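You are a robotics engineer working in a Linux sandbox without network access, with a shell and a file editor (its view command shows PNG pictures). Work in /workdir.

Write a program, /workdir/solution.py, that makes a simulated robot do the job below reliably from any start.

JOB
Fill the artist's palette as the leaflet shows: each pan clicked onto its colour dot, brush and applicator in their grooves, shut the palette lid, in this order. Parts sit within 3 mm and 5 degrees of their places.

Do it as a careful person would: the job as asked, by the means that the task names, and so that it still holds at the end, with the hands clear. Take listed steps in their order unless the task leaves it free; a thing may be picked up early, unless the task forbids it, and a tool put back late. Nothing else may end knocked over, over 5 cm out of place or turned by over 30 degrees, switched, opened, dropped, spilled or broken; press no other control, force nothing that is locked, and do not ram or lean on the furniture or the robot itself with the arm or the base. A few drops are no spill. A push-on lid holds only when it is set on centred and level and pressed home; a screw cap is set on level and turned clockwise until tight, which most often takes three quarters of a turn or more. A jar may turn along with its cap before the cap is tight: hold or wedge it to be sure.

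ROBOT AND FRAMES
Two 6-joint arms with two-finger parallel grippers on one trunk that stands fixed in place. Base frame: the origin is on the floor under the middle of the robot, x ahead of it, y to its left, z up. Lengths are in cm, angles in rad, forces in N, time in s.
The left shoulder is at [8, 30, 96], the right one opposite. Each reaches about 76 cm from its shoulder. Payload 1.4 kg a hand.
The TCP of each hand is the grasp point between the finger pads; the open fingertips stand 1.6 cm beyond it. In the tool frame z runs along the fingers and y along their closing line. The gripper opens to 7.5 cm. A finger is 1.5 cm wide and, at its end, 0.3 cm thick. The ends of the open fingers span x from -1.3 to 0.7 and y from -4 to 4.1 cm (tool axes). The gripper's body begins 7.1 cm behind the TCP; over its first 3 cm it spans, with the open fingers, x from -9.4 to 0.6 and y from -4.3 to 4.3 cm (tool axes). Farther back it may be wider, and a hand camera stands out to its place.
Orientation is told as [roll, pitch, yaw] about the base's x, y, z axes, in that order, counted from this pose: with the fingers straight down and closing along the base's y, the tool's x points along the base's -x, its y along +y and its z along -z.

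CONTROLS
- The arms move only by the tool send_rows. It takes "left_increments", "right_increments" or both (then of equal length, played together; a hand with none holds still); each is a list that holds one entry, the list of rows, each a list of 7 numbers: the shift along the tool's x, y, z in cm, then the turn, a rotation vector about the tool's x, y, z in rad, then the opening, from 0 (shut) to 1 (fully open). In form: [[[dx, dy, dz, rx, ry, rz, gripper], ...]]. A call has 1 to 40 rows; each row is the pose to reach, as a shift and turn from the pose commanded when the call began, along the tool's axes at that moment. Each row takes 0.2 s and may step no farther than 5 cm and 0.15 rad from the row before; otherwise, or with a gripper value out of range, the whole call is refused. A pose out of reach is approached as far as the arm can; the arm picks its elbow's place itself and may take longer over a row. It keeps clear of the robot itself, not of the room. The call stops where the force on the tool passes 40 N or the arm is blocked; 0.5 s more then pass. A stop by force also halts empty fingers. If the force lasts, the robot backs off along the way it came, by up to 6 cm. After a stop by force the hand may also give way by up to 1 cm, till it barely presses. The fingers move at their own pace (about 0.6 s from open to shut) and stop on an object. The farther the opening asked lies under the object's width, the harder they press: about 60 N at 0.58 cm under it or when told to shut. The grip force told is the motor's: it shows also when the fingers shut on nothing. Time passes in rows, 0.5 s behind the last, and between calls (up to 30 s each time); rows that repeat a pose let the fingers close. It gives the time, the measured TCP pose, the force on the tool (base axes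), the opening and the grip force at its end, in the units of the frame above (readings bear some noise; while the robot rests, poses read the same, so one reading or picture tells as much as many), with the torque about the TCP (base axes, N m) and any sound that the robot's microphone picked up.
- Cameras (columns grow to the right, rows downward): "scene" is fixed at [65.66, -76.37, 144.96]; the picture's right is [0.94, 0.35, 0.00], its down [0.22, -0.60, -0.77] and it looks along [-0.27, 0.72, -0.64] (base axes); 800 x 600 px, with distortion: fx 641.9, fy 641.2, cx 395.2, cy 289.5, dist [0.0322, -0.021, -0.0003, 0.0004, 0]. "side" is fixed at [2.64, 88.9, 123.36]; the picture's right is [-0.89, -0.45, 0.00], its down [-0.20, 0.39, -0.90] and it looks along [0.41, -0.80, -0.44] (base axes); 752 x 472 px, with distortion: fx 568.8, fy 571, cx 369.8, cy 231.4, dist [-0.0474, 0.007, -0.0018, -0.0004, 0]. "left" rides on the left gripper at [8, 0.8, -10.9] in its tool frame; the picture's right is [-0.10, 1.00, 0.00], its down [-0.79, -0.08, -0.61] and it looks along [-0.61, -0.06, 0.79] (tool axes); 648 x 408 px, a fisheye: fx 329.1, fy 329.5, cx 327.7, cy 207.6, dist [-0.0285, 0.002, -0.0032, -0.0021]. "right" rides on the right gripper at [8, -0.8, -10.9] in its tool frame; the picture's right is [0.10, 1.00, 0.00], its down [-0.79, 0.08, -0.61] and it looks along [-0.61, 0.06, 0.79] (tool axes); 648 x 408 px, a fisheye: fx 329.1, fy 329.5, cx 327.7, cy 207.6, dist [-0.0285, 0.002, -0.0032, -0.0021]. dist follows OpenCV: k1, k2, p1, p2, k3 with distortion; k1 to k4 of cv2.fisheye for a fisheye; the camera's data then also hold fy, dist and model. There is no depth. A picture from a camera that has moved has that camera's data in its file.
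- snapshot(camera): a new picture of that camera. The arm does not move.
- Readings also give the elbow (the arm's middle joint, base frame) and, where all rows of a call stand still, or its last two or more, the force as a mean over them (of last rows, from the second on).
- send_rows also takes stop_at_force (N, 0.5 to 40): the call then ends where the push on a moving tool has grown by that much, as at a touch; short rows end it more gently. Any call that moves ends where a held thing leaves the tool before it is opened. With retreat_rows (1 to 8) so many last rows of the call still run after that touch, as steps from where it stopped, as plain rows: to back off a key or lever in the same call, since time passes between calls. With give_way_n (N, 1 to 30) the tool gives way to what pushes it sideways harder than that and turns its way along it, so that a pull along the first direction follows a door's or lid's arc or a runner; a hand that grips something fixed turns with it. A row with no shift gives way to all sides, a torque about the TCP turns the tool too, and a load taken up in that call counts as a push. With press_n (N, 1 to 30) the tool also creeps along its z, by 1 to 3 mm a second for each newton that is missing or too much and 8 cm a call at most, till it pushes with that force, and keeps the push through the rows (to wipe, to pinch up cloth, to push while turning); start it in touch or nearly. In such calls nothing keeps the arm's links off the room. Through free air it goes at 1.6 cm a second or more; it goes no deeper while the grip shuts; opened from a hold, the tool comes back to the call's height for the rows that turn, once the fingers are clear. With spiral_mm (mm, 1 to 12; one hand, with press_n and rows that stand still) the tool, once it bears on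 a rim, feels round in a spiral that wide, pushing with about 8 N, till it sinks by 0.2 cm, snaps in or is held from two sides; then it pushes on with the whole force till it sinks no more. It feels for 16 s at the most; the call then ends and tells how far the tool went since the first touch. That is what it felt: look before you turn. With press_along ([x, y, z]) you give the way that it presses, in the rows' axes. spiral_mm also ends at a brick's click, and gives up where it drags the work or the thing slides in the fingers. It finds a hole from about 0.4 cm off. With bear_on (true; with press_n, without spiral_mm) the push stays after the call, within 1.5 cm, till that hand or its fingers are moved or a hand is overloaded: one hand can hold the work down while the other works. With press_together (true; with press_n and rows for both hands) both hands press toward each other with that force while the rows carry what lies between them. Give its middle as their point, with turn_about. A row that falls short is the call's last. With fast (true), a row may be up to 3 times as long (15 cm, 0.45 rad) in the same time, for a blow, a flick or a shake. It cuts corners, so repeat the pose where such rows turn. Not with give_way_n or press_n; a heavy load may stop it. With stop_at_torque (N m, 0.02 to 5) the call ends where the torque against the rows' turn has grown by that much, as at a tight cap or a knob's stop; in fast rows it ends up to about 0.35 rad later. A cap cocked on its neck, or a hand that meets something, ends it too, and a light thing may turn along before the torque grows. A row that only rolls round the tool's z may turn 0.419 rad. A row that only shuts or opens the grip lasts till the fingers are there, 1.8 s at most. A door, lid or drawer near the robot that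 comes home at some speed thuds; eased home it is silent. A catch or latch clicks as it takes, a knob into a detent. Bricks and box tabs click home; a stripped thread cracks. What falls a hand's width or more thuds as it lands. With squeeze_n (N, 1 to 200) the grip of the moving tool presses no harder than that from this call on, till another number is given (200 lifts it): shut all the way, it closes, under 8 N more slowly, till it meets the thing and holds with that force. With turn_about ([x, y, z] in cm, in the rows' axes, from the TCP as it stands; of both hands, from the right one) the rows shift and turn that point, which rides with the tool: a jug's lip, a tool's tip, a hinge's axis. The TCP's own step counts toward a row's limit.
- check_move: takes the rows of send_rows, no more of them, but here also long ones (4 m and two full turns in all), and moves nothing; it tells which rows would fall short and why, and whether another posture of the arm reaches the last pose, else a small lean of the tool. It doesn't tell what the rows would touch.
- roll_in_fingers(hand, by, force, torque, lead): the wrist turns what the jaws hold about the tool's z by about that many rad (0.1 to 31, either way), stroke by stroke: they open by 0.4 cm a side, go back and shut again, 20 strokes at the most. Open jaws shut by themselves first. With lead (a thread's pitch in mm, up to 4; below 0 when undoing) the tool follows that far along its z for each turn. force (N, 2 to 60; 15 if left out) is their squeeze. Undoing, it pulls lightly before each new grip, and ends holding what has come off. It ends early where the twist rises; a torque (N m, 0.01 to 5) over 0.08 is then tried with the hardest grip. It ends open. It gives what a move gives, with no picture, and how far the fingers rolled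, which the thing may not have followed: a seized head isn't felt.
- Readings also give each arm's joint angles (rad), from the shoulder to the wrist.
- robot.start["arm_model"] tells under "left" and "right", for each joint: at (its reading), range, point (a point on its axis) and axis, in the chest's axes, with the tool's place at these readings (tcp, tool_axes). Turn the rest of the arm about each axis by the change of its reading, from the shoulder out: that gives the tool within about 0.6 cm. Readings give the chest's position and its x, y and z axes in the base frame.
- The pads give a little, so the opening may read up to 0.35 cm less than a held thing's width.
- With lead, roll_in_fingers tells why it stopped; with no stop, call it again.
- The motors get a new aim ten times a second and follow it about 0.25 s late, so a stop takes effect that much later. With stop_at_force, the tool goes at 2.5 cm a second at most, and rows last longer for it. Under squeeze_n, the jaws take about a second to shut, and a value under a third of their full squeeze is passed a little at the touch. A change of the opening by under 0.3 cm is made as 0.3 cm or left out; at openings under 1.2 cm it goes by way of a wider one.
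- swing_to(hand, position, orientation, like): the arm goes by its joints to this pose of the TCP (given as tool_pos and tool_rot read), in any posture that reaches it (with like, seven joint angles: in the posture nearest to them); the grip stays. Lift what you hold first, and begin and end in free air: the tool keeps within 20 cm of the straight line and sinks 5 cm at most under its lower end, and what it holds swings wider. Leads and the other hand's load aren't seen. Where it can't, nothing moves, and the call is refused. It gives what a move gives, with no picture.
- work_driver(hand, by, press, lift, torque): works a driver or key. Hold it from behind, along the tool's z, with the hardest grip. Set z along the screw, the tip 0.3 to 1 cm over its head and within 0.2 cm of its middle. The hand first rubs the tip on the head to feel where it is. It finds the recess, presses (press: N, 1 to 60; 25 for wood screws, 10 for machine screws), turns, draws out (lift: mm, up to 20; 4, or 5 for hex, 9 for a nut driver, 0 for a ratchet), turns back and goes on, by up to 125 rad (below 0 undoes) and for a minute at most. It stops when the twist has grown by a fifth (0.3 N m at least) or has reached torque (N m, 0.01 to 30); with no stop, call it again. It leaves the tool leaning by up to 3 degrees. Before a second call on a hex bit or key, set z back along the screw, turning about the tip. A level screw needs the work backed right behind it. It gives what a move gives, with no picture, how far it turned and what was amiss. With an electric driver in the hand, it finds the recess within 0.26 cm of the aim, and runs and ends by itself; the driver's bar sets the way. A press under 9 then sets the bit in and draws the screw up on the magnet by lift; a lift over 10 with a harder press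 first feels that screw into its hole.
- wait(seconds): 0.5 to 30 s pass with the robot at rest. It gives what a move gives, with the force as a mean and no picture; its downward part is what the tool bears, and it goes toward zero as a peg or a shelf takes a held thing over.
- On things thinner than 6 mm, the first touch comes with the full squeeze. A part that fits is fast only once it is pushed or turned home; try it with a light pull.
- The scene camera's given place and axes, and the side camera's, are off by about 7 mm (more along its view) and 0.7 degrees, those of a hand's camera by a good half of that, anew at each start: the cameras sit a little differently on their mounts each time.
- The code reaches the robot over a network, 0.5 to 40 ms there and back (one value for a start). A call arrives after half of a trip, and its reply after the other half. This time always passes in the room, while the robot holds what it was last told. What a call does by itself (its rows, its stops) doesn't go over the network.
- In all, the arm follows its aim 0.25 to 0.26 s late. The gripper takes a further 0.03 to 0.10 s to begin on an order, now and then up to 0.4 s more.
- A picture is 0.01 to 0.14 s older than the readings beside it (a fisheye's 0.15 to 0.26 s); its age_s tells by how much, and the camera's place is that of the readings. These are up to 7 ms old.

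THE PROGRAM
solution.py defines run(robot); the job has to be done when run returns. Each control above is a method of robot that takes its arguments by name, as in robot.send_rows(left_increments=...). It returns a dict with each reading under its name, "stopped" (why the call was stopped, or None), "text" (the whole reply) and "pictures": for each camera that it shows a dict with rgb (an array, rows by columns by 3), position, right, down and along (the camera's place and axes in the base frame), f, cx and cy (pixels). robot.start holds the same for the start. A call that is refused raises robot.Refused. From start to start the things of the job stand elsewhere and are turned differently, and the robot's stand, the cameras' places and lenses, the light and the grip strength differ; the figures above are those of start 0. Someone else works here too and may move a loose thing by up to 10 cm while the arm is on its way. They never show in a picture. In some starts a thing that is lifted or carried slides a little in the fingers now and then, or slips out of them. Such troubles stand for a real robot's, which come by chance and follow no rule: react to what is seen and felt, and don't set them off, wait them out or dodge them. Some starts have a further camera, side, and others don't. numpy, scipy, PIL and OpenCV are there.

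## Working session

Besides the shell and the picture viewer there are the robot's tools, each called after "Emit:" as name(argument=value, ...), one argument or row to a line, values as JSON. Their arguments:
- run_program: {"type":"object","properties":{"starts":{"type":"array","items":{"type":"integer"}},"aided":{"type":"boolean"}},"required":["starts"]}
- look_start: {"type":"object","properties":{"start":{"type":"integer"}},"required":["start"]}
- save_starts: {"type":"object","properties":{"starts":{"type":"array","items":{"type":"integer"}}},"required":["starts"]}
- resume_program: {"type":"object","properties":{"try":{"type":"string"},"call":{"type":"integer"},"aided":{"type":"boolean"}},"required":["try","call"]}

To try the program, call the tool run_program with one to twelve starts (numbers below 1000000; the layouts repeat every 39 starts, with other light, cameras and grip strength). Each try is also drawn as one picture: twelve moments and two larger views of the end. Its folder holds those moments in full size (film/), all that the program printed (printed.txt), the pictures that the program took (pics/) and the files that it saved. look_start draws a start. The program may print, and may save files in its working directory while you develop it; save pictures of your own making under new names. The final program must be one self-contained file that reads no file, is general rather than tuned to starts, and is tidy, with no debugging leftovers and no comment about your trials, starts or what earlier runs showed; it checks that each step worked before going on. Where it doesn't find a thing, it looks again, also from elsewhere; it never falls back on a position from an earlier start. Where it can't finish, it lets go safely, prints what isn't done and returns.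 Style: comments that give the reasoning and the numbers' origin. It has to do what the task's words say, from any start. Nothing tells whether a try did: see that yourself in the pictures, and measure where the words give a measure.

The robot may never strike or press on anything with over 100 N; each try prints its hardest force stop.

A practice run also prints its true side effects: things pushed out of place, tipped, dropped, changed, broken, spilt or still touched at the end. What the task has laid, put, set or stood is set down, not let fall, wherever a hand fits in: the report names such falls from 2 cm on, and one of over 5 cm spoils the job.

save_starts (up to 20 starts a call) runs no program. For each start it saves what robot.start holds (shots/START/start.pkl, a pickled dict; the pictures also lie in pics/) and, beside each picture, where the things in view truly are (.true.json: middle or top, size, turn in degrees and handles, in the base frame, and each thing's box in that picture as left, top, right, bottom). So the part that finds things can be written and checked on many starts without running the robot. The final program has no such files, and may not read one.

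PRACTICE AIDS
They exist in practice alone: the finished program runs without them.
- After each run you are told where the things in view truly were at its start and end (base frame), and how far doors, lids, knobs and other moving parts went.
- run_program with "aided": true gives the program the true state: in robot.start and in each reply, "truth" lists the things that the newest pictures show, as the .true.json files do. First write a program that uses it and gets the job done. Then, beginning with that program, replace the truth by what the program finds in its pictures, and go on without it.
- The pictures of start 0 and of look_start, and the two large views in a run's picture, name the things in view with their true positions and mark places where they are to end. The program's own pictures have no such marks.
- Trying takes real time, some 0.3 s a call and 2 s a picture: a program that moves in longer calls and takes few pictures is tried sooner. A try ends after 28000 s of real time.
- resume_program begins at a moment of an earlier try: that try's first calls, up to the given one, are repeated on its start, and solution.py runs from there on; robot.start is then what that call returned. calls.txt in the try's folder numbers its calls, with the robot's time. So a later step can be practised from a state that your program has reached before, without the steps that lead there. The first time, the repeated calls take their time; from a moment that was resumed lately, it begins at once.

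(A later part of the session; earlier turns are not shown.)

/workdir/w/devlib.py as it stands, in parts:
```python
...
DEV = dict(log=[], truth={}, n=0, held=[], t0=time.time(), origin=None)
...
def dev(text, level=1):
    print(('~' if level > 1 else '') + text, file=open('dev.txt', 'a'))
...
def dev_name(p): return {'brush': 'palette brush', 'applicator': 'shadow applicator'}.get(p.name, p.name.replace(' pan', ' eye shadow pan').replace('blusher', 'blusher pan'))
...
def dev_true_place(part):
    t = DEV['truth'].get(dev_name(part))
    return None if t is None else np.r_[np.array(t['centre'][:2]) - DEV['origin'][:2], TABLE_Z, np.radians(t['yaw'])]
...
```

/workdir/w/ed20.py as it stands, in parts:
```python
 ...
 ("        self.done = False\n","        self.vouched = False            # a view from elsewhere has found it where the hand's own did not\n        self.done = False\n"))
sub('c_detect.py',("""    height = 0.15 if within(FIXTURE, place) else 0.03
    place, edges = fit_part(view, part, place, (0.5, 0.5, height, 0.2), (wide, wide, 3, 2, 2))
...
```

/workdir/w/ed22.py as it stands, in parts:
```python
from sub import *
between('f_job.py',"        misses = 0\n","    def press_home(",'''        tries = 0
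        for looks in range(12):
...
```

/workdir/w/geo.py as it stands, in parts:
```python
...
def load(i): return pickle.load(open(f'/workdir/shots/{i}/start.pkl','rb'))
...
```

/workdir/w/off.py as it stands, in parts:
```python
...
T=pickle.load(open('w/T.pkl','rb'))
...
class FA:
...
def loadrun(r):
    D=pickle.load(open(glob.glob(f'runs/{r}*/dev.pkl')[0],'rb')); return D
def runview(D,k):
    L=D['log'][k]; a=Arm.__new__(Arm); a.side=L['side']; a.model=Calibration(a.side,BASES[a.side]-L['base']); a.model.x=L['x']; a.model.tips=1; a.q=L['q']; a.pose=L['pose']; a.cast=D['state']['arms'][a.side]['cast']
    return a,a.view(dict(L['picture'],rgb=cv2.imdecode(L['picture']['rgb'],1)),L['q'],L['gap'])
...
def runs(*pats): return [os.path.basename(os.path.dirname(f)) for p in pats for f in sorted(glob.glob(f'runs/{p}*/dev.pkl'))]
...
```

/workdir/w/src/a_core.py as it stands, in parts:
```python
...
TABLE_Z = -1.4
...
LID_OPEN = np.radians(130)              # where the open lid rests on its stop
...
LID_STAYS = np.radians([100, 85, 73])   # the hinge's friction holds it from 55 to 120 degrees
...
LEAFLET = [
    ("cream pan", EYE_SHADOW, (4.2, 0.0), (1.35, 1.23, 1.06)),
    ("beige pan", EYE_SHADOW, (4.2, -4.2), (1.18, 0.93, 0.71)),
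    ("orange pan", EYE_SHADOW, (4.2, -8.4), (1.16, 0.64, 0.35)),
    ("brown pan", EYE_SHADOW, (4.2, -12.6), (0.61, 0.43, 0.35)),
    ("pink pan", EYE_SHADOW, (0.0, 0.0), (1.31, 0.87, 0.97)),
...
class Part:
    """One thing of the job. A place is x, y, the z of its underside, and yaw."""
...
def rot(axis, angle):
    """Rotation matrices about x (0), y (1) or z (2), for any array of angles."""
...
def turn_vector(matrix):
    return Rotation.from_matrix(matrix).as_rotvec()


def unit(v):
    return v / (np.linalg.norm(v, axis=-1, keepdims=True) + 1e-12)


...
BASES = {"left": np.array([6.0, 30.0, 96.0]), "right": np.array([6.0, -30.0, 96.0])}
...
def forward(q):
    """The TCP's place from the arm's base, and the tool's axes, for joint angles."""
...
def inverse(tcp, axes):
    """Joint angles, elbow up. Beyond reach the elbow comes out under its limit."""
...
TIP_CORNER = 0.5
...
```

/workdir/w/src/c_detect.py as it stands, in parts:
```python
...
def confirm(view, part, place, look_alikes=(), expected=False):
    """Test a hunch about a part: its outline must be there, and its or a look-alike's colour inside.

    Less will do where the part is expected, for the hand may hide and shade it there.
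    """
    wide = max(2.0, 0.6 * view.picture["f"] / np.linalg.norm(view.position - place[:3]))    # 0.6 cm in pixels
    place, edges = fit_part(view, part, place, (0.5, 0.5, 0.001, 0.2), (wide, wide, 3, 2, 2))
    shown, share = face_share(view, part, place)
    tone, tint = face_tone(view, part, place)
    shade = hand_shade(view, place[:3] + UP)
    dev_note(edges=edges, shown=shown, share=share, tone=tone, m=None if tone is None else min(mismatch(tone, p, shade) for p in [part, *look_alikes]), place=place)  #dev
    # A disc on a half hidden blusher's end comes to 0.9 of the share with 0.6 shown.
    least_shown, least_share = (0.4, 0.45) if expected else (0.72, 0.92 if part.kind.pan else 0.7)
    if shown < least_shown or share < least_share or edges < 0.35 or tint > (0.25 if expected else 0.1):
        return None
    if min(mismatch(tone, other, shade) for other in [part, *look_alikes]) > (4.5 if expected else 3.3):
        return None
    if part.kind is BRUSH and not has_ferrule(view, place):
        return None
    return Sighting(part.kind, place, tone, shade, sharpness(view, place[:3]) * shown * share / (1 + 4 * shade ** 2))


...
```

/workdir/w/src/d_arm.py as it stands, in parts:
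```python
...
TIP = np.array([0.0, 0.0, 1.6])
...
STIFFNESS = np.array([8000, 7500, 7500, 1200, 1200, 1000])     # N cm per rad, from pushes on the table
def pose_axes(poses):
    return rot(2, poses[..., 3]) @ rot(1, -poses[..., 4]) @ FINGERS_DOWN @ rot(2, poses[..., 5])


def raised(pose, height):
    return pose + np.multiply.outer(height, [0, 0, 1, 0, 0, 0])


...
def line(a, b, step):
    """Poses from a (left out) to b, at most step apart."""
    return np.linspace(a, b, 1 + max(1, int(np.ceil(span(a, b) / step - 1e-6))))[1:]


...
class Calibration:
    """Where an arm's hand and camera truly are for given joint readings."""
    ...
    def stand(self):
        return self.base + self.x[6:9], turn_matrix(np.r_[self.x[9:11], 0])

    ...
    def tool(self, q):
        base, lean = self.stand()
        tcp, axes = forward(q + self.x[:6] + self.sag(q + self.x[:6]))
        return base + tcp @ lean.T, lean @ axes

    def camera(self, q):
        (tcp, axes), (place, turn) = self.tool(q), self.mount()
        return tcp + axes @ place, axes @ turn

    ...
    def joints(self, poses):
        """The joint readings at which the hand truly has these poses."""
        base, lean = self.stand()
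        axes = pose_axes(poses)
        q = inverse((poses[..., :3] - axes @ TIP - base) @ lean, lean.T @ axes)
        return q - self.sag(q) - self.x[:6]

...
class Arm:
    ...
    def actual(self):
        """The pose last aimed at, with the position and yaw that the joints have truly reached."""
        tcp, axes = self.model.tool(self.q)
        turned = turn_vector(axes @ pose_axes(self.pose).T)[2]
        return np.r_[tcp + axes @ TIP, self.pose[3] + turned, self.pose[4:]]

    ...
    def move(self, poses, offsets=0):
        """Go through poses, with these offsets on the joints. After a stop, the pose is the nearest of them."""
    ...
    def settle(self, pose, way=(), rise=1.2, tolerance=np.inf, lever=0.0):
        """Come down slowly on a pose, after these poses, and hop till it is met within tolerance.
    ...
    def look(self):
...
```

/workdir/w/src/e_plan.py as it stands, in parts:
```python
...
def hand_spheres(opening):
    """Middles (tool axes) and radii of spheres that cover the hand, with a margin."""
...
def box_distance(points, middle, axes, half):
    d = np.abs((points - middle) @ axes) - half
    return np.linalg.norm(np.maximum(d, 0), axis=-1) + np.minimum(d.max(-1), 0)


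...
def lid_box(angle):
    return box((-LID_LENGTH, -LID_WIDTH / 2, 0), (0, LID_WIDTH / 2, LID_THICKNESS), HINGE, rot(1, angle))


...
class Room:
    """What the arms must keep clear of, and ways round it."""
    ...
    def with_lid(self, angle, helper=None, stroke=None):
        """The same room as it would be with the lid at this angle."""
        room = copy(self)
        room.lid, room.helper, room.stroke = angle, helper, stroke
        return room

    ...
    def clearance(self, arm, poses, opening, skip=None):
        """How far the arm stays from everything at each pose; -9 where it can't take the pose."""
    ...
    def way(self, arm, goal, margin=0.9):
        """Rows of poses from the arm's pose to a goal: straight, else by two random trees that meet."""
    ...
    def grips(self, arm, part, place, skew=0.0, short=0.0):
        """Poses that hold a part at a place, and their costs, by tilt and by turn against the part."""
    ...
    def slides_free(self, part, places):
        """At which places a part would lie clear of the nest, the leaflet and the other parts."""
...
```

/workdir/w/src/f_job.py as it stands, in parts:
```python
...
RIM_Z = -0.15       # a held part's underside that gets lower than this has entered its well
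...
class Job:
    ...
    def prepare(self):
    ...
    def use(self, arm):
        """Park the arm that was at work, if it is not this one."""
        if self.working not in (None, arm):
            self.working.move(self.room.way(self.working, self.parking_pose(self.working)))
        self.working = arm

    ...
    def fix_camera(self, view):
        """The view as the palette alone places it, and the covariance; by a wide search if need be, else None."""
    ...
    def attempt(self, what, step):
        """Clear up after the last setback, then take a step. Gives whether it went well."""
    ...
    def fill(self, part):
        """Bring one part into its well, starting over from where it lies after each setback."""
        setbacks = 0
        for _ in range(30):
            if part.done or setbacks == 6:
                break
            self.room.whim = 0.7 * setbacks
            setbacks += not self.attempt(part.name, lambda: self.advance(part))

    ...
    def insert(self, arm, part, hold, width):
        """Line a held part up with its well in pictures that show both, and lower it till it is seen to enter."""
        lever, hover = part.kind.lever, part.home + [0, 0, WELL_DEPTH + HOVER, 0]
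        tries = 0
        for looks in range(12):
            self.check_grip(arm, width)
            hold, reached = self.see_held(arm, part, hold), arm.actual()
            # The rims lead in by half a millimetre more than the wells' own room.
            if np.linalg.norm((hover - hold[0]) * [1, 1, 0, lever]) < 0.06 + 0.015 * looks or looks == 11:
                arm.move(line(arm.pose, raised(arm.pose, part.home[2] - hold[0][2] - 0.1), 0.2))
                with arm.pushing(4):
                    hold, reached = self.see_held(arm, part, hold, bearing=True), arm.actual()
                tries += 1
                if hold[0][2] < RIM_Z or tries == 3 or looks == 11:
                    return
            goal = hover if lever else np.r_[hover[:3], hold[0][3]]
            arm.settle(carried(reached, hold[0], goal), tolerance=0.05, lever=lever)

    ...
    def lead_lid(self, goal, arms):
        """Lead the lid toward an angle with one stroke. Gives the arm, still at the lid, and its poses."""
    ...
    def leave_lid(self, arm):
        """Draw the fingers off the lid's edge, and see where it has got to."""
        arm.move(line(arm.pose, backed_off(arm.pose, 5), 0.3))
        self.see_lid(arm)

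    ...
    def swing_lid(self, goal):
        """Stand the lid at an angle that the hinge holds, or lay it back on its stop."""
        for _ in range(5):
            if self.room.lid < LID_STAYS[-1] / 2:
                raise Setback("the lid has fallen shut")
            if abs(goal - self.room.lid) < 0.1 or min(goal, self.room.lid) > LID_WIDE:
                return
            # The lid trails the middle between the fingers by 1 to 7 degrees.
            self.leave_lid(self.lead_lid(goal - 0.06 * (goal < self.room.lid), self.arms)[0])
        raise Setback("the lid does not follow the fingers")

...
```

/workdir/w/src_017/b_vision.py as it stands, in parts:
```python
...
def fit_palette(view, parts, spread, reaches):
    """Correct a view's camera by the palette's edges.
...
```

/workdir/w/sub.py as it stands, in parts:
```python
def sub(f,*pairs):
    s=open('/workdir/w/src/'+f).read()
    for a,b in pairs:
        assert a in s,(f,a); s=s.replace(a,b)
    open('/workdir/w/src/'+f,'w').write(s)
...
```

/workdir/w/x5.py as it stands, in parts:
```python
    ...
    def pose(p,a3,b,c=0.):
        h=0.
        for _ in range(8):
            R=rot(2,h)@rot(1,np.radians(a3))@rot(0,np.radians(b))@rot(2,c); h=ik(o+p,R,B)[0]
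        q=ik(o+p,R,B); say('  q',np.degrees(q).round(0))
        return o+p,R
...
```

View /workdir/w/m.png

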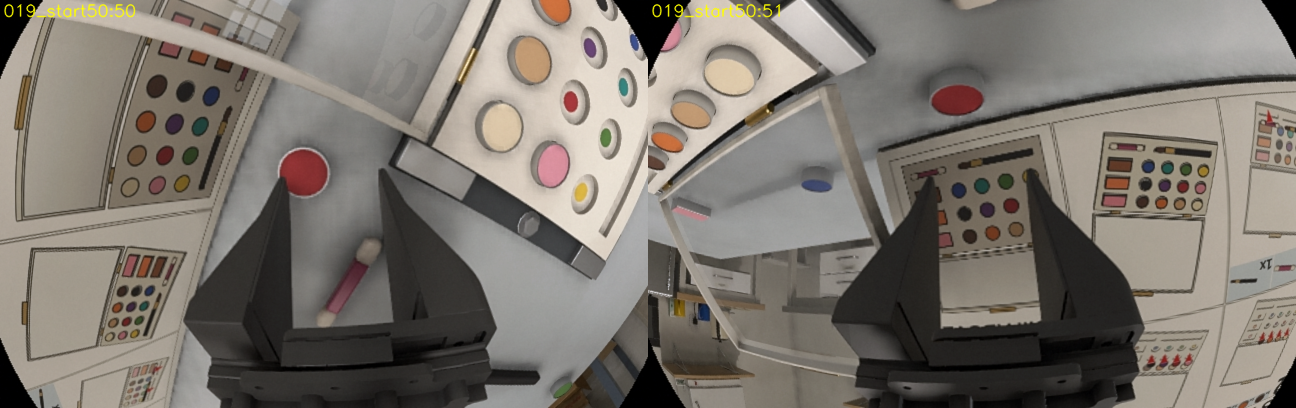

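```bash
cd /workdir/w && cat > q20.py <<'E'
from off import *
D=loadrun('019_start50')
k=50; a,v=runview(D,k); L=D['log'][k]
parts=[Part(*x) for x in LEAFLET]
for p,(pl,done) in zip(parts,L['parts']): p.place,p.done=pl,done
J=Job.__new__(Job); J.parts=parts
fix=J.fix_camera(v)
f=fix[0]; print('shift',f.position-v.position,'turn',np.degrees(turn_vector(f.axes@v.axes.T)), 'sd',np.sqrt(np.diag(fix[1])))
W=np.linalg.inv(np.linalg.cholesky(fix[1]+np.diag(np.repeat([.03,.001],3)**2)))
def res(d):
    p,ax=a.model.camera(a.q+d); return np.r_[W@np.r_[f.position-p,turn_vector(f.axes@ax.T)],d/0.03]
print('joint errors deg',np.degrees(least_squares(res,np.zeros(6)).x))
middles,radii=hand_spheres(4.2); pose=a.actual(); pts=pose[:3]+(middles-TIP)@pose_axes(pose).T
for n,b in (('lid',lid_box(LID_OPEN)),('leaflet',D['state']['leaflet'])):
    d=box_distance(pts,*b)-radii; print(n,d.min(),middles[d.argmin()])
E
python q20.py
```

```text
shift [-1.135 -0.249 -0.077] turn [ 0.011 -0.131 -0.055] sd [0.025 0.045 0.046 0.002 0.002 0.001]
joint errors deg [-0.04  -4.744  9.875 -4.995  0.052  0.134]
lid 1.832475381797204 [0.65 2.8  0.  ]
leaflet 1.9105206385635665 [ 0.5 -2.4  1.6]
```

```bash
cd /workdir/w && cat > q21.py <<'E'
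from off import *
out=[]
for r in runs('019'):
    D=loadrun(r)
    for k,L in enumerate(D['log']):
        m=Calibration(L['side'],np.zeros(3)); p,ax=m.nominal; tcp,axes=forward(L['q'])
        d=L['picture']['position']-(BASES[L['side']]+tcp+axes@p)
        out.append((np.linalg.norm(d),r,k,d,np.degrees(L['q']).round()))
print(np.percentile([o[0] for o in out],[50,90,99,100]))
for o in sorted(out,key=lambda o:-o[0])[:8]: print(o)
print([o for o in out if o[1]=='019_start50' and o[2] in(49,50)])
E
python q21.py
```

```text
[0.066 0.095 0.117 0.148]
(np.float64(0.14755276966201322), '019_start78', 108, array([ 0.009, -0.128,  0.074]), array([  4.,  41., 122., -72.,  68., -24.]))
(np.float64(0.13447761809002395), '019_start50', 148, array([-0.009,  0.133,  0.014]), array([ 26.,  50., 106., -16., -33.,  90.]))
(np.float64(0.1275876894472234), '019_start78', 91, array([ 0.003, -0.12 ,  0.043]), array([-36.,  46.,  83.,  49.,   1.,  -5.]))
(np.float64(0.127242093323035), '019_start78', 62, array([-0.007, -0.11 ,  0.064]), array([-37.,  62.,  58.,  57.,   1.,  -6.]))
(np.float64(0.12546226802127683), '019_start78', 109, array([ 0.026, -0.102,  0.069]), array([ 11.,  39., 127., -70.,  75., -22.]))
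(np.float64(0.12439142899344723), '019_start78', 25, array([ 0.017, -0.108,  0.058]), array([-24.,  54.,  74.,  49.,   1.,  37.]))
(np.float64(0.12419924865133526), '019_start68', 40, array([0.077, 0.082, 0.052]), array([ -12.,   73.,   45.,   55.,   27., -104.]))
(np.float64(0.12358192217555992), '019_start78', 59, array([-0.028, -0.113, -0.042]), array([ 50.,  63.,  50.,  65.,   0., -97.]))
[(np.float64(0.04916553273541299), '019_start50', 49, array([-0.036, -0.009,  0.033]), array([-6., 62., 53., 61.,  0., -6.])), (np.float64(0.08349920842402865), '019_start50', 50, array([-0.046,  0.048,  0.051]), array([  11.,   75.,   35.,   59.,   17., -111.]))]
```

```bash
cd /workdir/w && cat > q22.py <<'E'
from off import *
from multiprocessing import Pool
def one(r):
    D=loadrun(r); out=[]
    for k,L in enumerate(D['log']):
        if L.get('load') or not L.get('parts'): continue
        L['x']=D['state']['arms'][L['side']]['x']
        a,v=runview(D,k); parts=[Part(*x) for x in LEAFLET]
        for p,(pl,done) in zip(parts,L['parts']): p.place,p.done=pl,done
        vv=v; 
        for sp,re in (((1,.02),(24,16,10,6)),((.5,.02),(5,3,2,2))):
            vv,step,cov,share=fit_palette(vv,parts,np.array(sp),re)
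        if share<.7 or np.sqrt(np.trace(cov[:3,:3]))>.2: continue
        out.append(dict(r=r,k=k,side=L['side'],q=L['q'],x=L['x'],base=L['base'],pos=vv.position,axes=vv.axes,cov=cov,mpos=v.position,maxes=v.axes,tcp=a.model.tool(a.q)[0]))
    return out
if __name__=='__main__':
    out=sum(Pool(2).map(one,runs('019','017')),[]); pickle.dump(out,open('w/FX.pkl','wb')); print(len(out))
E
time python q22.py; cat > q23.py <<'E'
from off import *
F=pickle.load(open('w/FX.pkl','rb'))
E=[]
for f in F:
    t=f['pos']+f['axes']@f['maxes'].T@(f['tcp']-f['mpos'])-f['tcp']; E.append(np.r_[t@rot(2,f['q'][0]),np.degrees(f['q'][2]),f['x'][3],f['x'][6]])
E=np.array(E)
for lo,hi in ((30,40),(40,46),(46,52),(52,60),(60,70),(70,90),(90,120),(120,180)):
    m=(E[:,3]>=lo)&(E[:,3]<hi); print(lo,hi,m.sum(),E[m,:3].mean(0),E[m,:3].std(0), 'corr off4',np.corrcoef(E[m,0],E[m,4])[0,1].round(2))
for i in np.argsort(-np.linalg.norm(E[:,:3],axis=1))[:14]: print(F[i]['r'],F[i]['k'],F[i]['side'],E[i,:3].round(2),np.degrees(F[i]['q']).round(),np.degrees(F[i]['x'][3]).round(1))
E
python q23.py
```

```text
812
30 40 82 [-0.2   -0.041 -0.092] [0.158 0.056 0.121] corr off4 -0.07
40 46 51 [-0.084 -0.019 -0.077] [0.084 0.069 0.11 ] corr off4 -0.25
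46 52 108 [-0.089 -0.012 -0.07 ] [0.13  0.068 0.099] corr off4 -0.45
52 60 101 [-0.039 -0.033 -0.06 ] [0.092 0.07  0.109] corr off4 -0.02
60 70 72 [-0.028 -0.023 -0.026] [0.084 0.071 0.074] corr off4 0.03
70 90 140 [-0.012 -0.024 -0.017] [0.08  0.062 0.098] corr off4 0.17
90 120 181 [-0.016 -0.011  0.014] [0.083 0.058 0.088] corr off4 0.08
120 180 75 [-0.057 -0.004  0.025] [0.109 0.062 0.065] corr off4 -0.05
019_start50 50 left [-1.13 -0.04 -0.09] [  11.   75.   35.   59.   17. -111.] 5.0
019_start45 117 right [-0.5  -0.   -0.35] [ 21.  71.  40.  69. -13. 109.] -2.8
017_start80 170 right [-0.51  0.02 -0.34] [ 32.  73.  31.  71.  -9. 106.] 2.9
019_start50 43 left [-0.49  0.08 -0.3 ] [-25.  65.  47.  62.  -3. 109.] 5.0
017_start114 158 right [-0.4  -0.06 -0.34] [24. 72. 33. 76.  1. 25.] -3.0
017_start80 199 right [-0.44 -0.08 -0.26] [ 13.  71.  31.  74.  -3. 101.] 2.9
019_start50 60 left [-0.45 -0.06 -0.26] [ -9.  63.  50.  62.   0. -24.] 5.0
019_start50 115 left [-0.49  0.01 -0.14] [ -16.   68.   47.   56.   18. -107.] 5.0
019_start50 24 left [-0.43  0.01 -0.25] [-11.  64.  48.  63.  -0.  79.] 5.0
019_start80 66 left [-0.22 -0.03 -0.44] [ -25.   65.   50.   58.   11. -115.] 1.8
017_start88 41 left [-0.23  0.01 -0.42] [-38.  70.  35.  69.   1.  36.] 3.3
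019_start50 65 left [-0.42 -0.07 -0.21] [-15.  63.  50.  59.  -0. -16.] 5.0
017_start80 221 right [-0.44 -0.1  -0.09] [ 15.  75.  29.  70. -15. 103.] 2.9
019_start50 49 left [-0.35 -0.05 -0.28] [-6. 62. 53. 61.  0. -6.] 5.0
real	0m22.996s
user	0m44.063s
sys	0m0.692s
```

```bash
cd /workdir/w && cp -r src src_019 && cat > ed1.py <<'E'
from sub import *
sub('c_detect.py',
("""    least_shown, least_share = (0.4, 0.45) if expected else (0.72, 0.92 if part.kind.pan else 0.7)
    if shown < least_shown or share < least_share or edges < 0.35 or tint > (0.25 if expected else 0.1):
        return None
""","""    least_shown, least_share = (0.4, 0.45) if expected else (0.72, 0.92 if part.kind.pan else 0.7)
    # A face that is cocked, or seen at a slant, misses its model's edge by a pixel or two.
    least_edges = 0.15 if expected and share > 0.85 else 0.35
    if shown < least_shown or share < least_share or edges < least_edges or tint > (0.25 if expected else 0.1):
        return None
"""))
sub('f_job.py',
("""        for _ in range(5):
            if self.room.lid < LID_STAYS[-1] / 2:""","""        for strokes in range(1, 7):
            if self.room.lid < LID_STAYS[-1] / 2:"""),
("""            # The lid trails the middle between the fingers by 1 to 7 degrees.
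            self.leave_lid(self.lead_lid(goal - 0.06 * (goal < self.room.lid), self.arms)[0])
""","""            # The lid trails the middle between the fingers by 1 to 8 degrees, so they go beyond.
            beyond = 0.06 * min(strokes, 3) * np.sign(goal - self.room.lid)
            self.leave_lid(self.lead_lid(min(goal + beyond, LID_OPEN), self.arms)[0])
"""),
("""        for _ in range(30):
            if part.done or setbacks == 6:
                break
            self.room.whim = 0.7 * setbacks
""","""        for steps in range(30):
            if part.done or setbacks == 6:
                break
            self.room.whim = 0.7 * (setbacks + steps // 8)
"""),
("""                if hold[0][2] < RIM_Z or tries == 3 or looks == 11:
""","""                # A part that is gripped low down is let go when the fingertips meet the plate.
                tips = hold[1][2] - TIP_CORNER * abs(np.sin(reached[4]))
                if hold[0][2] < RIM_Z or tips < 0.1 or tries == 3 or looks == 11:
"""))
E
python ed1.py; grep -n "pink blusher" ../runs/019_start68/dev.txt | grep -v "~" | cut -c1-200 | head; cat > q24.py <<'E'
from off import *
D=loadrun('019_start68'); S=D['state']
parts=[Part(*a) for a in LEAFLET]
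for p,(pl,done) in zip(parts,S['parts']): p.place,p.done=pl,done
arms=[]
for n in BASES:
    a=FA(n,BASES[n]-S['arms'][n]['base']); a.model.x=S['arms'][n]['x']; arms.append(a)
o=np.mean([BASES[a.side]-a.model.stand()[0] for a in arms],0)
room=Room(o,parts,arms); room.leaflet=S['leaflet']; p=parts[12]; print(p.place,o,S['leaflet'])
a=arms[1]; print(a.model.stand()[0], np.degrees(a.model.x[:6]), np.linalg.norm((p.place[:3]-a.model.stand()[0])[:2]))
for lid in (130,100,85,73):
  r=room.with_lid(np.radians(lid))
  for skew in (0,.3,-.3):
    for short in (0,1.3,1.9):
        poses,c=r.grips(a,p,p.place,skew,short); q=a.model.joints(poses)
        print(lid,skew,short,np.isfinite(c).sum(),np.degrees(q[...,2].max(0)).round(),end=' | ')
    print()
E
python q24.py
```

```text
541:search: missing [('pink blusher', False)] unseen 67
547:SETBACK pink blusher: it lies out of reach
548:search: missing [('pink blusher', False)] unseen 67
554:SETBACK pink blusher: it lies out of reach
555:search: missing [('pink blusher', False)] unseen 67
561:SETBACK pink blusher: it lies out of reach
562:search: missing [('pink blusher', False)] unseen 67
568:SETBACK pink blusher: it lies out of reach
569:search: missing [('pink blusher', False)] unseen 67
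575:SETBACK pink blusher: it lies out of reach
[ 20.914 -26.088  -1.4     0.354] [53.603 14.978 75.413] (array([27.426, 20.649,  9.098]), array([[ 0.865, -0.04 ,  0.5  ],
       [ 0.035,  0.999,  0.02 ],
       [-0.5  ,  0.   ,  0.866]]), array([ 6.15, 22.  , 15.5 ]))
[-48.429 -44.831  20.675] [-0.442  0.364  0.065 -2.831 -1.277 -2.832] 71.8307949031006
130 0 0 0 [14. 13. 14. 13.] | 130 0 1.3 0 [14. 14. 14. 13.] | 130 0 1.9 0 [30. 14. 14. 13.] | 
130 0.3 0 0 [14. 14. 14. 13.] | 130 0.3 1.3 0 [14. 14. 14. 13.] | 130 0.3 1.9 0 [14. 14. 14. 13.] | 
130 -0.3 0 0 [14. 13. 14. 14.] | 130 -0.3 1.3 0 [14. 13. 14. 14.] | 130 -0.3 1.9 0 [23. 13. 14. 14.] | 
100 0 0 0 [14. 13. 14. 13.] | 100 0 1.3 0 [14. 14. 14. 13.] | 100 0 1.9 0 [30. 14. 14. 13.] | 
100 0.3 0 0 [14. 14. 14. 13.] | 100 0.3 1.3 0 [14. 14. 14. 13.] | 100 0.3 1.9 0 [14. 14. 14. 13.] | 
100 -0.3 0 0 [14. 13. 14. 14.] | 100 -0.3 1.3 0 [14. 13. 14. 14.] | 100 -0.3 1.9 0 [23. 13. 14. 14.] | 
85 0 0 0 [14. 13. 14. 13.] | 85 0 1.3 0 [14. 14. 14. 13.] | 85 0 1.9 0 [30. 14. 14. 13.] | 
85 0.3 0 0 [14. 14. 14. 13.] | 85 0.3 1.3 0 [14. 14. 14. 13.] | 85 0.3 1.9 0 [14. 14. 14. 13.] | 
85 -0.3 0 0 [14. 13. 14. 14.] | 85 -0.3 1.3 0 [14. 13. 14. 14.] | 85 -0.3 1.9 0 [23. 13. 14. 14.] | 
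73 0 0 0 [14. 13. 14. 13.] | 73 0 1.3 0 [14. 14. 14. 13.] | 73 0 1.9 0 [30. 14. 14. 13.] | 
73 0.3 0 0 [14. 14. 14. 13.] | 73 0.3 1.3 0 [14. 14. 14. 13.] | 73 0.3 1.9 0 [14. 14. 14. 13.] | 
73 -0.3 0 0 [14. 13. 14. 14.] | 73 -0.3 1.3 0 [14. 13. 14. 14.] | 73 -0.3 1.9 0 [23. 13. 14. 14.] | 
```

```bash
cd /workdir/w && grep -il "drag" *.py src_0*/*.py | head; ls *.py | tr '\n' ' '; cat build.py; cat e3.py; grep -h "rakes" ../runs/01[3-9]*/dev.txt | cut -c1-160 | head -30; grep -l "rakes" ../runs/01[3-9]*/dev.txt
```

```text
ed.py
ba.py build.py calA.py calB.py colst.py dead.py devlib.py e1.py e2.py e3.py e4.py e5.py ed.py ed1.py ed20.py ed21.py ed22.py ed30.py ed31.py ed32.py far.py fing.py fk0.py geo.py gr.py kin0.py lay.py lid2.py lid3.py lidm.py mont.py off.py org.py p1.py p10.py p11.py p12.py p13.py p14.py p15.py p16.py p17.py p18.py p2.py p3.py p4.py p5.py p6.py p7.py p8.py p9.py pal.py q1.py q10.py q11.py q12.py q13.py q14.py q15.py q16.py q17.py q18.py q19.py q2.py q20.py q21.py q22.py q23.py q24.py q3.py q4.py q5.py q6.py q7.py q8.py q9.py rim.py stat.py stk.py sub.py t1.py t10.py t11.py t2.py t3.py t4.py t5.py t6.py t7.py t8.py t9.py v1.py v2.py x1.py x2.py x3.py x4.py x5.py x6.py x7.py x8.py xlib.py """build.py dev [extra.py] | final"""
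import sys,glob,re
src=''.join(open(f).read().rstrip('\n')+'\n\n\n' for f in sorted(glob.glob('/workdir/w/src/[a-z]_*.py'))).rstrip('\n')+'\n'
if sys.argv[1]=='dev':
    src+='\n\n'+open('/workdir/w/devlib.py').read()+''.join('\n'+open(f).read() for f in sys.argv[2:])+'\n_run = run\ndef run(robot):\n    try: _run(DevRobot(robot))\n    except Exception: dev(traceback.format_exc()); print(traceback.format_exc())\n    finally: dev_save(DEVJOB[0])\n'
else:
    src=''.join(l for l in src.splitlines(True) if not l.rstrip().endswith('#dev'))
    assert 'dev' not in re.sub(r'deviation','',src)
compile(src,'solution.py','exec'); open('/workdir/solution.py','w').write(src); print(len(src.splitlines()),'lines')
DEV['shots']=True
purple pan: right rakes [ 13.68 -18.52  -0.7    0.76   0.94   1.1 ] by [-0.3  -2.99] lid 72
purple pan: right rakes [ 13.21 -18.55  -0.7    0.82   0.89   1.02] by [ 0.1 -3. ] lid 70
orange blusher: right rakes [ 25.93 -21.09  -0.63   1.16   1.    -0.8 ] by [-2.99 -0.3 ] lid 101
orange blusher: right rakes [ 25.57 -21.45  -0.63   1.13   1.02  -0.83] by [-2.99 -0.25] lid 101
orange blusher: right rakes [ 25.88 -21.4   -0.64   1.05   0.95  -0.8 ] by [-3.   -0.07] lid 101
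orange blusher: right rakes [ 25.51 -22.57  -0.67   0.86   0.87  -0.75] by [-2.96  0.49] lid 101
purple pan: right rakes [ 13.81 -18.61  -0.75   0.82   0.85   1.18] by [-0.57 -2.94] lid 78
../runs/017_start114/dev.txt
../runs/018_start114/dev.txt
../runs/019_start101/dev.txt
../runs/019_start114/dev.txt
```

```bash
cd /workdir/w && time python p8.py 2>&1 | cut -c1-330
```

```text
0 6s tilt6 relay39 LID100 relay30/-0/0.3 LID130
1 9s tilt9 relay12 relay39/-0/0.2 relay6/0/0.1
2 17s tilt30 LID85 relay48 LID130 relay15 relay39 relay0 relay15 relay-6/0/0.9 relay18/0/0.3
3 9s tilt12 relay27 relay-18 relay-3/-0/0.1 relay-6/0/0.1
4 3s tilt6 relay-6/0/0.1
5 5s tilt24 relay45 relay33 relay24 relay15/-0/0.3 relay15/0/0.3
6 12s tilt27 relay42 relay6 relay33 LID14r relay33 LID130 relay27 relay6/0/0.1
7 7s tilt30 relay6 relay12 relay45
8 4s tilt3 relay6 relay0 relay33/-0/0.3
9 4s tilt6 
10 22s tilt3 relay45 LID73 [green pan [17. -5.] l rake [-3. -0.] [-22.  29.  64.]] relay45 LID130
11 16s tilt18 relay42 relay24 relay15 LID14r [blue pan [16. -6.] l rake [-3. -1.] [  4.  32. -97.]] relay36 LID130 relay45/17/0.2 relay15/0/0.3 relay-15/-17/0.3
12 6s tilt33 relay48 relay9 relay6 relay12 relay33/-0/0.3
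13 13s tilt3 LID100 relay24/0/0.3 LID130 relay-21/-0/0.3
14 9s tilt33 relay12 relay0 relay30 relay15 relay48/0/0.2 relay21/0/0.3
15 2s tilt24 relay15/0/0.3
16 8s tilt3 relay42 relay0 relay27 relay33 relay21/-0/0.3 relay-3/-0/0.1 relay30/-0/0.7
17 4s tilt18 relay0 relay15 relay-9/-0/0.2
18 14s tilt15 relay51 relay0 relay51/0/0.2 relay27/-0/0.3
19 13s tilt33 relay0 relay6 relay45 relay39/0/0.2 relay30/0/1.3 relay-24/17/0.3
20 6s tilt21 relay51 relay33 relay18/0/1.3
21 6s tilt3 LID100 relay30 LID130 LID85 relay33 LID130
22 27s tilt18 relay0 LID73 relay36/-0/0.2 LID130 relay-3/0/0.1
23 23s tilt6 relay39 relay6 relay33 LID100 [orange blusher [ 22. -22.] r rake [-4.  1.] [ 50.  53. -32.]] relay51/0/0.2 LID130
24 8s tilt18 relay0 LID85 relay27 LID130 relay51
25 3s tilt9 
26 13s tilt33 relay3 relay39 FAIL purple pan [ 21. -23.] FAIL yellow pan [ 19. -14.] relay36 relay27/-0/0.3 relay18/0/0.3
27 14s tilt6 relay6 relay0 LID14r [purple pan [ 20. -16.] l rake [-3. -1.] [-30.  42.  46.]] relay39 LID130 relay9/-0/0.2 relay24/0/0.3 relay3/-0/0.1
28 16s tilt33 relay9 relay6 relay6 LID85 relay48 LID130 relay48/0/0.2
29 26s tilt33 relay0 relay0 relay0 LID100 relay51/0/1.1 LID130 relay51/-0/1.1 relay15/-0/0.3
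30 3s tilt21 relay0 relay-6/0/0.1
31 4s tilt9 relay0 relay39
32 3s tilt9 relay-6/0/0.1
33 8s tilt6 relay30 relay0 relay36/0/0.2 relay-3/0/0.1
34 15s tilt15 relay0 relay33 LID85 relay48 LID130
35 3s tilt3 
36 15s tilt3 relay39 relay0 LID73 relay51 LID130 relay24/-0/0.3 relay39/0/1.2 relay-3/0/0.1
37 3s tilt12 relay9
38 3s tilt6 relay18 relay9/0/1.2
real	3m14.279s
user	6m15.016s
sys	0m5.468s
```

```bash
cd /workdir/w && cat > e6.py <<'E'
def _work(self):
    self.prepare(); room=self.room
    tests=[(0,0.0,0.0,4),(1,0.7,0.0,4),(2,0.9,1.4,4),(3,0.7,0,8),(4,0.9,1.4,8),(12,0.7,0,5),(13,0.9,1.4,5),(16,0.7,0,5),(15,0.5,0,5),(5,0.9,1.4,2)]
    for i,tilt,roll,force in tests:
        part=self.parts[i]
        if part.place is None: continue
        best=None
        for arm in self.arms:
            d=(part.place[:3]-arm.model.stand()[0])*[1,1,0]; h=np.arctan2(d[1],d[0]); way=-unit(d)
            for sg in (1,-1):
                pose=np.r_[part.place[:2],0,h,tilt,roll*sg]; ax=pose_axes(pose)
                c=np.array([[x,y,0] for x in(-.5,.5) for y in(-.3,.3)])@ax.T; low=c[c[:,2]<c[:,2].min()+.02].mean(0)
                pose[:3]=np.r_[part.place[:2],TABLE_Z+part.kind.height]-low
                poses=pose+np.arange(4.)[:,None]*np.r_[way,0,0,0]
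                r=room.clearance(arm,poses,0,part).min()
                if r>.3 and room.slides_free(part,part.place[:3]+np.arange(4.)[:,None]*way).all() and (best is None or np.linalg.norm(d)>best[0]): best=np.linalg.norm(d),arm,poses
        if best is None: dev(f'{part.name} no pose'); continue
        r,arm,poses=best
        def step():
            self.use(arm); arm.opening=0
            arm.settle(raised(poses[0],.4),room.way(arm,raised(poses[0],1.8)),tolerance=.15)
            arm.move(line(arm.pose,poses[0],.2))
            self.robot.snapshot(camera='scene'); arm.look(); before=dev_true_place(part)
            rest=inverse(*arm.command); tcp,axes=forward(rest+1e-4*np.eye(7,6,-1)); hs=(tcp+axes@TIP)[:,2]
            off=-force*(hs[1:]-hs[0])/1e-4/STIFFNESS
            arm.move([poses[0]]*5,np.outer([.3,.6,1,1,1],off)); f0=arm.force; a0=arm.actual()
            arm.move([*line(poses[0],poses[-1],.3),poses[-1],poses[-1]],off); f1=arm.force; a1=arm.actual()
            arm.look()
            arm.move([poses[-1]]*3+list(line(poses[-1],raised(poses[-1],2),.5)),np.outer([.6,.3,0,0,0,0,0],off))
            self.robot.snapshot(camera='scene'); arm.look(); after=dev_true_place(part)
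            dev(f"DRAG {part.name} r={r:.0f} tilt {tilt} roll {roll} F {force} {np.round(f0)} {np.round(f1)} tip moved {(a1-a0)[:3]} part moved {(after-before)[[0,1,3]]} tilt {DEV['truth'][dev_name(part)].get('tilt')}")
            part.place=after
        self.attempt(part.name,step)
Job.work=_work
E
cd .. && python w/build.py dev w/e6.py
```

```text
2187 lines
```

Emit:
run_program(
  starts=[9,25],
  aided=true,
)

```text
start 9: the program ran to its end; ended at 290 s after 136 calls; force stops 0; side effects: none; picture: runs/020_start9/film.png
truly, at the start (base frame, cm): palette brush middle [44.2, 41.5, 74.6], turned -87.0 degrees; shadow applicator middle [43.8, 29.0, 74.5], turned 8.0 degrees; cream eye shadow pan middle [26.3, 24.7, 74.5], turned -86.0 degrees; beige eye shadow pan middle [47.5, -16.6, 74.5], turned -114.0 degrees; orange eye shadow pan middle [20.3, 17.2, 74.5], turned -58.0 degrees; brown eye shadow pan middle [47.7, -25.8, 74.5], turned 41.0 degrees; pink eye shadow pan middle [35.4, -15.0, 74.5], turned 91.0 degrees; red eye shadow pan middle [34.4, 24.0, 74.5], turned 73.0 degrees; purple eye shadow pan middle [54.3, -17.0, 74.5], turned -99.0 degrees; black eye shadow pan middle [37.7, 34.7, 74.5], turned 146.0 degrees; yellow eye shadow pan middle [52.7, -31.9, 74.5], turned -19.0 degrees; green eye shadow pan middle [29.5, 29.8, 74.5], turned 16.0 degrees; teal eye shadow pan middle [46.5, -34.7, 74.5], turned -127.0 degrees; blue eye shadow pan middle [21.6, 41.1, 74.5], turned -132.0 degrees; pink blusher pan middle [24.9, -23.6, 74.5], turned 34.0 degrees; orange blusher pan middle [28.9, -30.6, 74.5], turned 114.0 degrees
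truly, at the end (base frame, cm): palette brush middle [44.5, 41.5, 74.6], turned -87.0 degrees; shadow applicator middle [41.7, 29.0, 74.5], turned 8.0 degrees; cream eye shadow pan middle [26.3, 24.7, 74.5], turned -86.0 degrees; beige eye shadow pan middle [49.4, -7.7, 74.5], turned -111.0 degrees; orange eye shadow pan middle [20.3, 17.2, 74.5], turned -58.0 degrees; brown eye shadow pan middle [47.4, -25.8, 74.5], turned 41.0 degrees; pink eye shadow pan middle [35.3, -15.0, 74.5], turned 83.0 degrees; red eye shadow pan middle [34.4, 24.0, 74.5], turned 73.0 degrees; purple eye shadow pan middle [54.3, -17.0, 74.5], turned -99.0 degrees; black eye shadow pan middle [37.7, 34.7, 74.5], turned 146.0 degrees; yellow eye shadow pan middle [52.7, -31.9, 74.5], turned -19.0 degrees; green eye shadow pan middle [29.5, 29.8, 74.5], turned 16.0 degrees; teal eye shadow pan middle [46.5, -34.7, 74.5], turned -127.0 degrees; blue eye shadow pan middle [21.6, 41.1, 74.5], turned -132.0 degrees; pink blusher pan middle [24.9, -23.6, 74.5], turned 34.0 degrees; orange blusher pan middle [28.9, -30.6, 74.5], turned 114.0 degrees
Not done: the cream pan is not in its place; the beige pan is not in its place; the orange pan is not in its place; the brown pan is not in its place; the pink pan is not in its place; the red pan is not in its place; the purple pan is not in its place; the black pan is not in its place; the yellow pan is not in its place; the green pan is not in its place; the teal pan is not in its place; the blue pan is not in its place; the pink blusher is not in its place; the orange blusher is not in its place; the brown blusher is not in its place; the brush is not in its place; the applicator is not in its place; the lid is not shut

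start 25: the program ran to its end; ended at 362 s after 172 calls; force stops 0; side effects: none; picture: runs/020_start25/film.png
truly, at the start (base frame, cm): palette brush middle [29.8, 24.7, 74.6], turned 70.0 degrees; shadow applicator middle [44.8, 31.5, 74.5], turned 3.0 degrees; cream eye shadow pan middle [25.0, 39.3, 74.5], turned 102.0 degrees; beige eye shadow pan middle [37.7, -27.0, 74.5], turned 0.0 degrees; orange eye shadow pan middle [30.3, 34.7, 74.5], turned 89.0 degrees; brown eye shadow pan middle [43.6, -36.9, 74.5], turned -160.0 degrees; pink eye shadow pan middle [22.6, -1.8, 74.5], turned 108.0 degrees; red eye shadow pan middle [45.8, 13.5, 74.5], turned 130.0 degrees; purple eye shadow pan middle [21.8, -21.3, 74.5], turned -116.0 degrees; black eye shadow pan middle [23.6, 19.5, 74.5], turned 84.0 degrees; yellow eye shadow pan middle [50.7, -52.6, 74.5], turned -24.0 degrees; green eye shadow pan middle [45.5, 18.7, 74.5], turned 57.0 degrees; teal eye shadow pan middle [22.2, -8.9, 74.5], turned -14.0 degrees; blue eye shadow pan middle [23.5, 32.3, 74.5], turned 142.0 degrees; pink blusher pan middle [34.8, -51.4, 74.5], turned -35.0 degrees; orange blusher pan middle [49.6, -29.2, 74.5], turned -83.0 degrees
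truly, at the end (base frame, cm): palette brush middle [28.9, 22.9, 74.6], turned 70.0 degrees; shadow applicator middle [42.5, 31.4, 74.5], turned 3.0 degrees; cream eye shadow pan middle [25.0, 39.3, 74.5], turned 102.0 degrees; beige eye shadow pan middle [37.4, -27.3, 74.5], turned 14.0 degrees; orange eye shadow pan middle [30.3, 34.7, 74.5], turned 89.0 degrees; brown eye shadow pan middle [43.4, -36.9, 74.5], turned -164.0 degrees; pink eye shadow pan middle [22.6, -1.8, 74.5], turned 108.0 degrees; red eye shadow pan middle [45.6, 14.1, 74.5], turned 166.0 degrees; purple eye shadow pan middle [21.8, -21.3, 74.5], turned -116.0 degrees; black eye shadow pan middle [23.6, 19.5, 74.5], turned 84.0 degrees; yellow eye shadow pan middle [50.7, -52.6, 74.5], turned -24.0 degrees; green eye shadow pan middle [45.5, 18.7, 74.5], turned 57.0 degrees; teal eye shadow pan middle [22.2, -8.9, 74.5], turned -14.0 degrees; blue eye shadow pan middle [23.5, 32.3, 74.5], turned 142.0 degrees; pink blusher pan middle [34.3, -51.0, 74.5], turned -35.0 degrees; orange blusher pan middle [49.6, -29.2, 74.5], turned -83.0 degrees
Not done: the cream pan is not in its place; the beige pan is not in its place; the orange pan is not in its place; the brown pan is not in its place; the pink pan is not in its place; the red pan is not in its place; the purple pan is not in its place; the black pan is not in its place; the yellow pan is not in its place; the green pan is not in its place; the teal pan is not in its place; the blue pan is not in its place; the pink blusher is not in its place; the orange blusher is not in its place; the brown blusher is not in its place; the brush is not in its place; the applicator is not in its place; the lid is not shut
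```

```bash
cd /workdir && grep -h "DRAG\|no pose\|SETB" runs/020*/dev.txt | cut -c1-200
```

```text
cream pan no pose
DRAG beige pan r=65 tilt 0.7 roll 0.0 F 4 [-0.  0.  4.] [ 4. -9. -0.] tip moved [-1.37  2.42 -0.91] part moved [-0.3  -0.3   0.24] tilt 0
orange pan no pose
DRAG brown pan r=38 tilt 0.7 roll 0 F 8 [-2.  0. 12.] [ 4. -2.  2.] tip moved [-3.57  0.59 -0.98] part moved [-0.2   0.   -0.07] tilt 0
pink pan no pose
DRAG pink blusher r=36 tilt 0.7 roll 0 F 5 [-1.  1.  8.] [ 2. -1.  2.] tip moved [-1.75  1.23  0.05] part moved [-0.5  0.4  0. ] tilt 0
DRAG orange blusher r=44 tilt 0.9 roll 1.4 F 5 [-0. -1.  6.] [2. 1. 0.] tip moved [-3.59  0.01 -1.01] part moved [0. 0. 0.] tilt 0
DRAG applicator r=39 tilt 0.7 roll 0 F 5 [-0. -0.  7.] [2. 1. 3.] tip moved [-2.29 -0.1   0.05] part moved [-2.3 -0.1  0. ] tilt 0
DRAG brush r=60 tilt 0.5 roll 0 F 5 [2. 2. 6.] [2. 4. 4.] tip moved [-0.62 -1.48 -0.  ] part moved [-0.9 -1.9  0. ] tilt 0
DRAG red pan r=59 tilt 0.9 roll 1.4 F 2 [ 0. -1.  2.] [ 2.  2. -1.] tip moved [-2.08 -2.5  -1.01] part moved [-0.2   0.6   0.63] tilt 0
cream pan no pose
DRAG beige pan r=62 tilt 0.7 roll 0.0 F 4 [ 2. -2.  5.] [ 3. -3.  1.] tip moved [-1.4   1.53  0.04] part moved [0. 0. 0.] tilt 0
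orange pan no pose
DRAG brown pan r=43 tilt 0.7 roll 0 F 8 [-1. -1.  9.] [4. 0. 2.] tip moved [-3.34 -0.43 -1.06] part moved [-0.3  0.   0. ] tilt 0
DRAG pink pan r=53 tilt 0.9 roll 1.4 F 8 [ 1. -1.  7.] [ 2. -4.  4.] tip moved [-1.74  2.81 -0.92] part moved [-0.1   0.   -0.14] tilt 0
pink blusher no pose
orange blusher no pose
DRAG applicator r=37 tilt 0.7 roll 0 F 5 [-2. -0.  8.] [ 2. -1.  4.] tip moved [-2.3   0.03  0.05] part moved [-2.2  0.   0. ] tilt 0
DRAG brush r=39 tilt 0.5 roll 0 F 5 [1. 0. 7.] [ 2. -1.  1.] tip moved [-3.73 -1.06 -1.09] part moved [0.3 0.  0. ] tilt 0
red pan no pose
```

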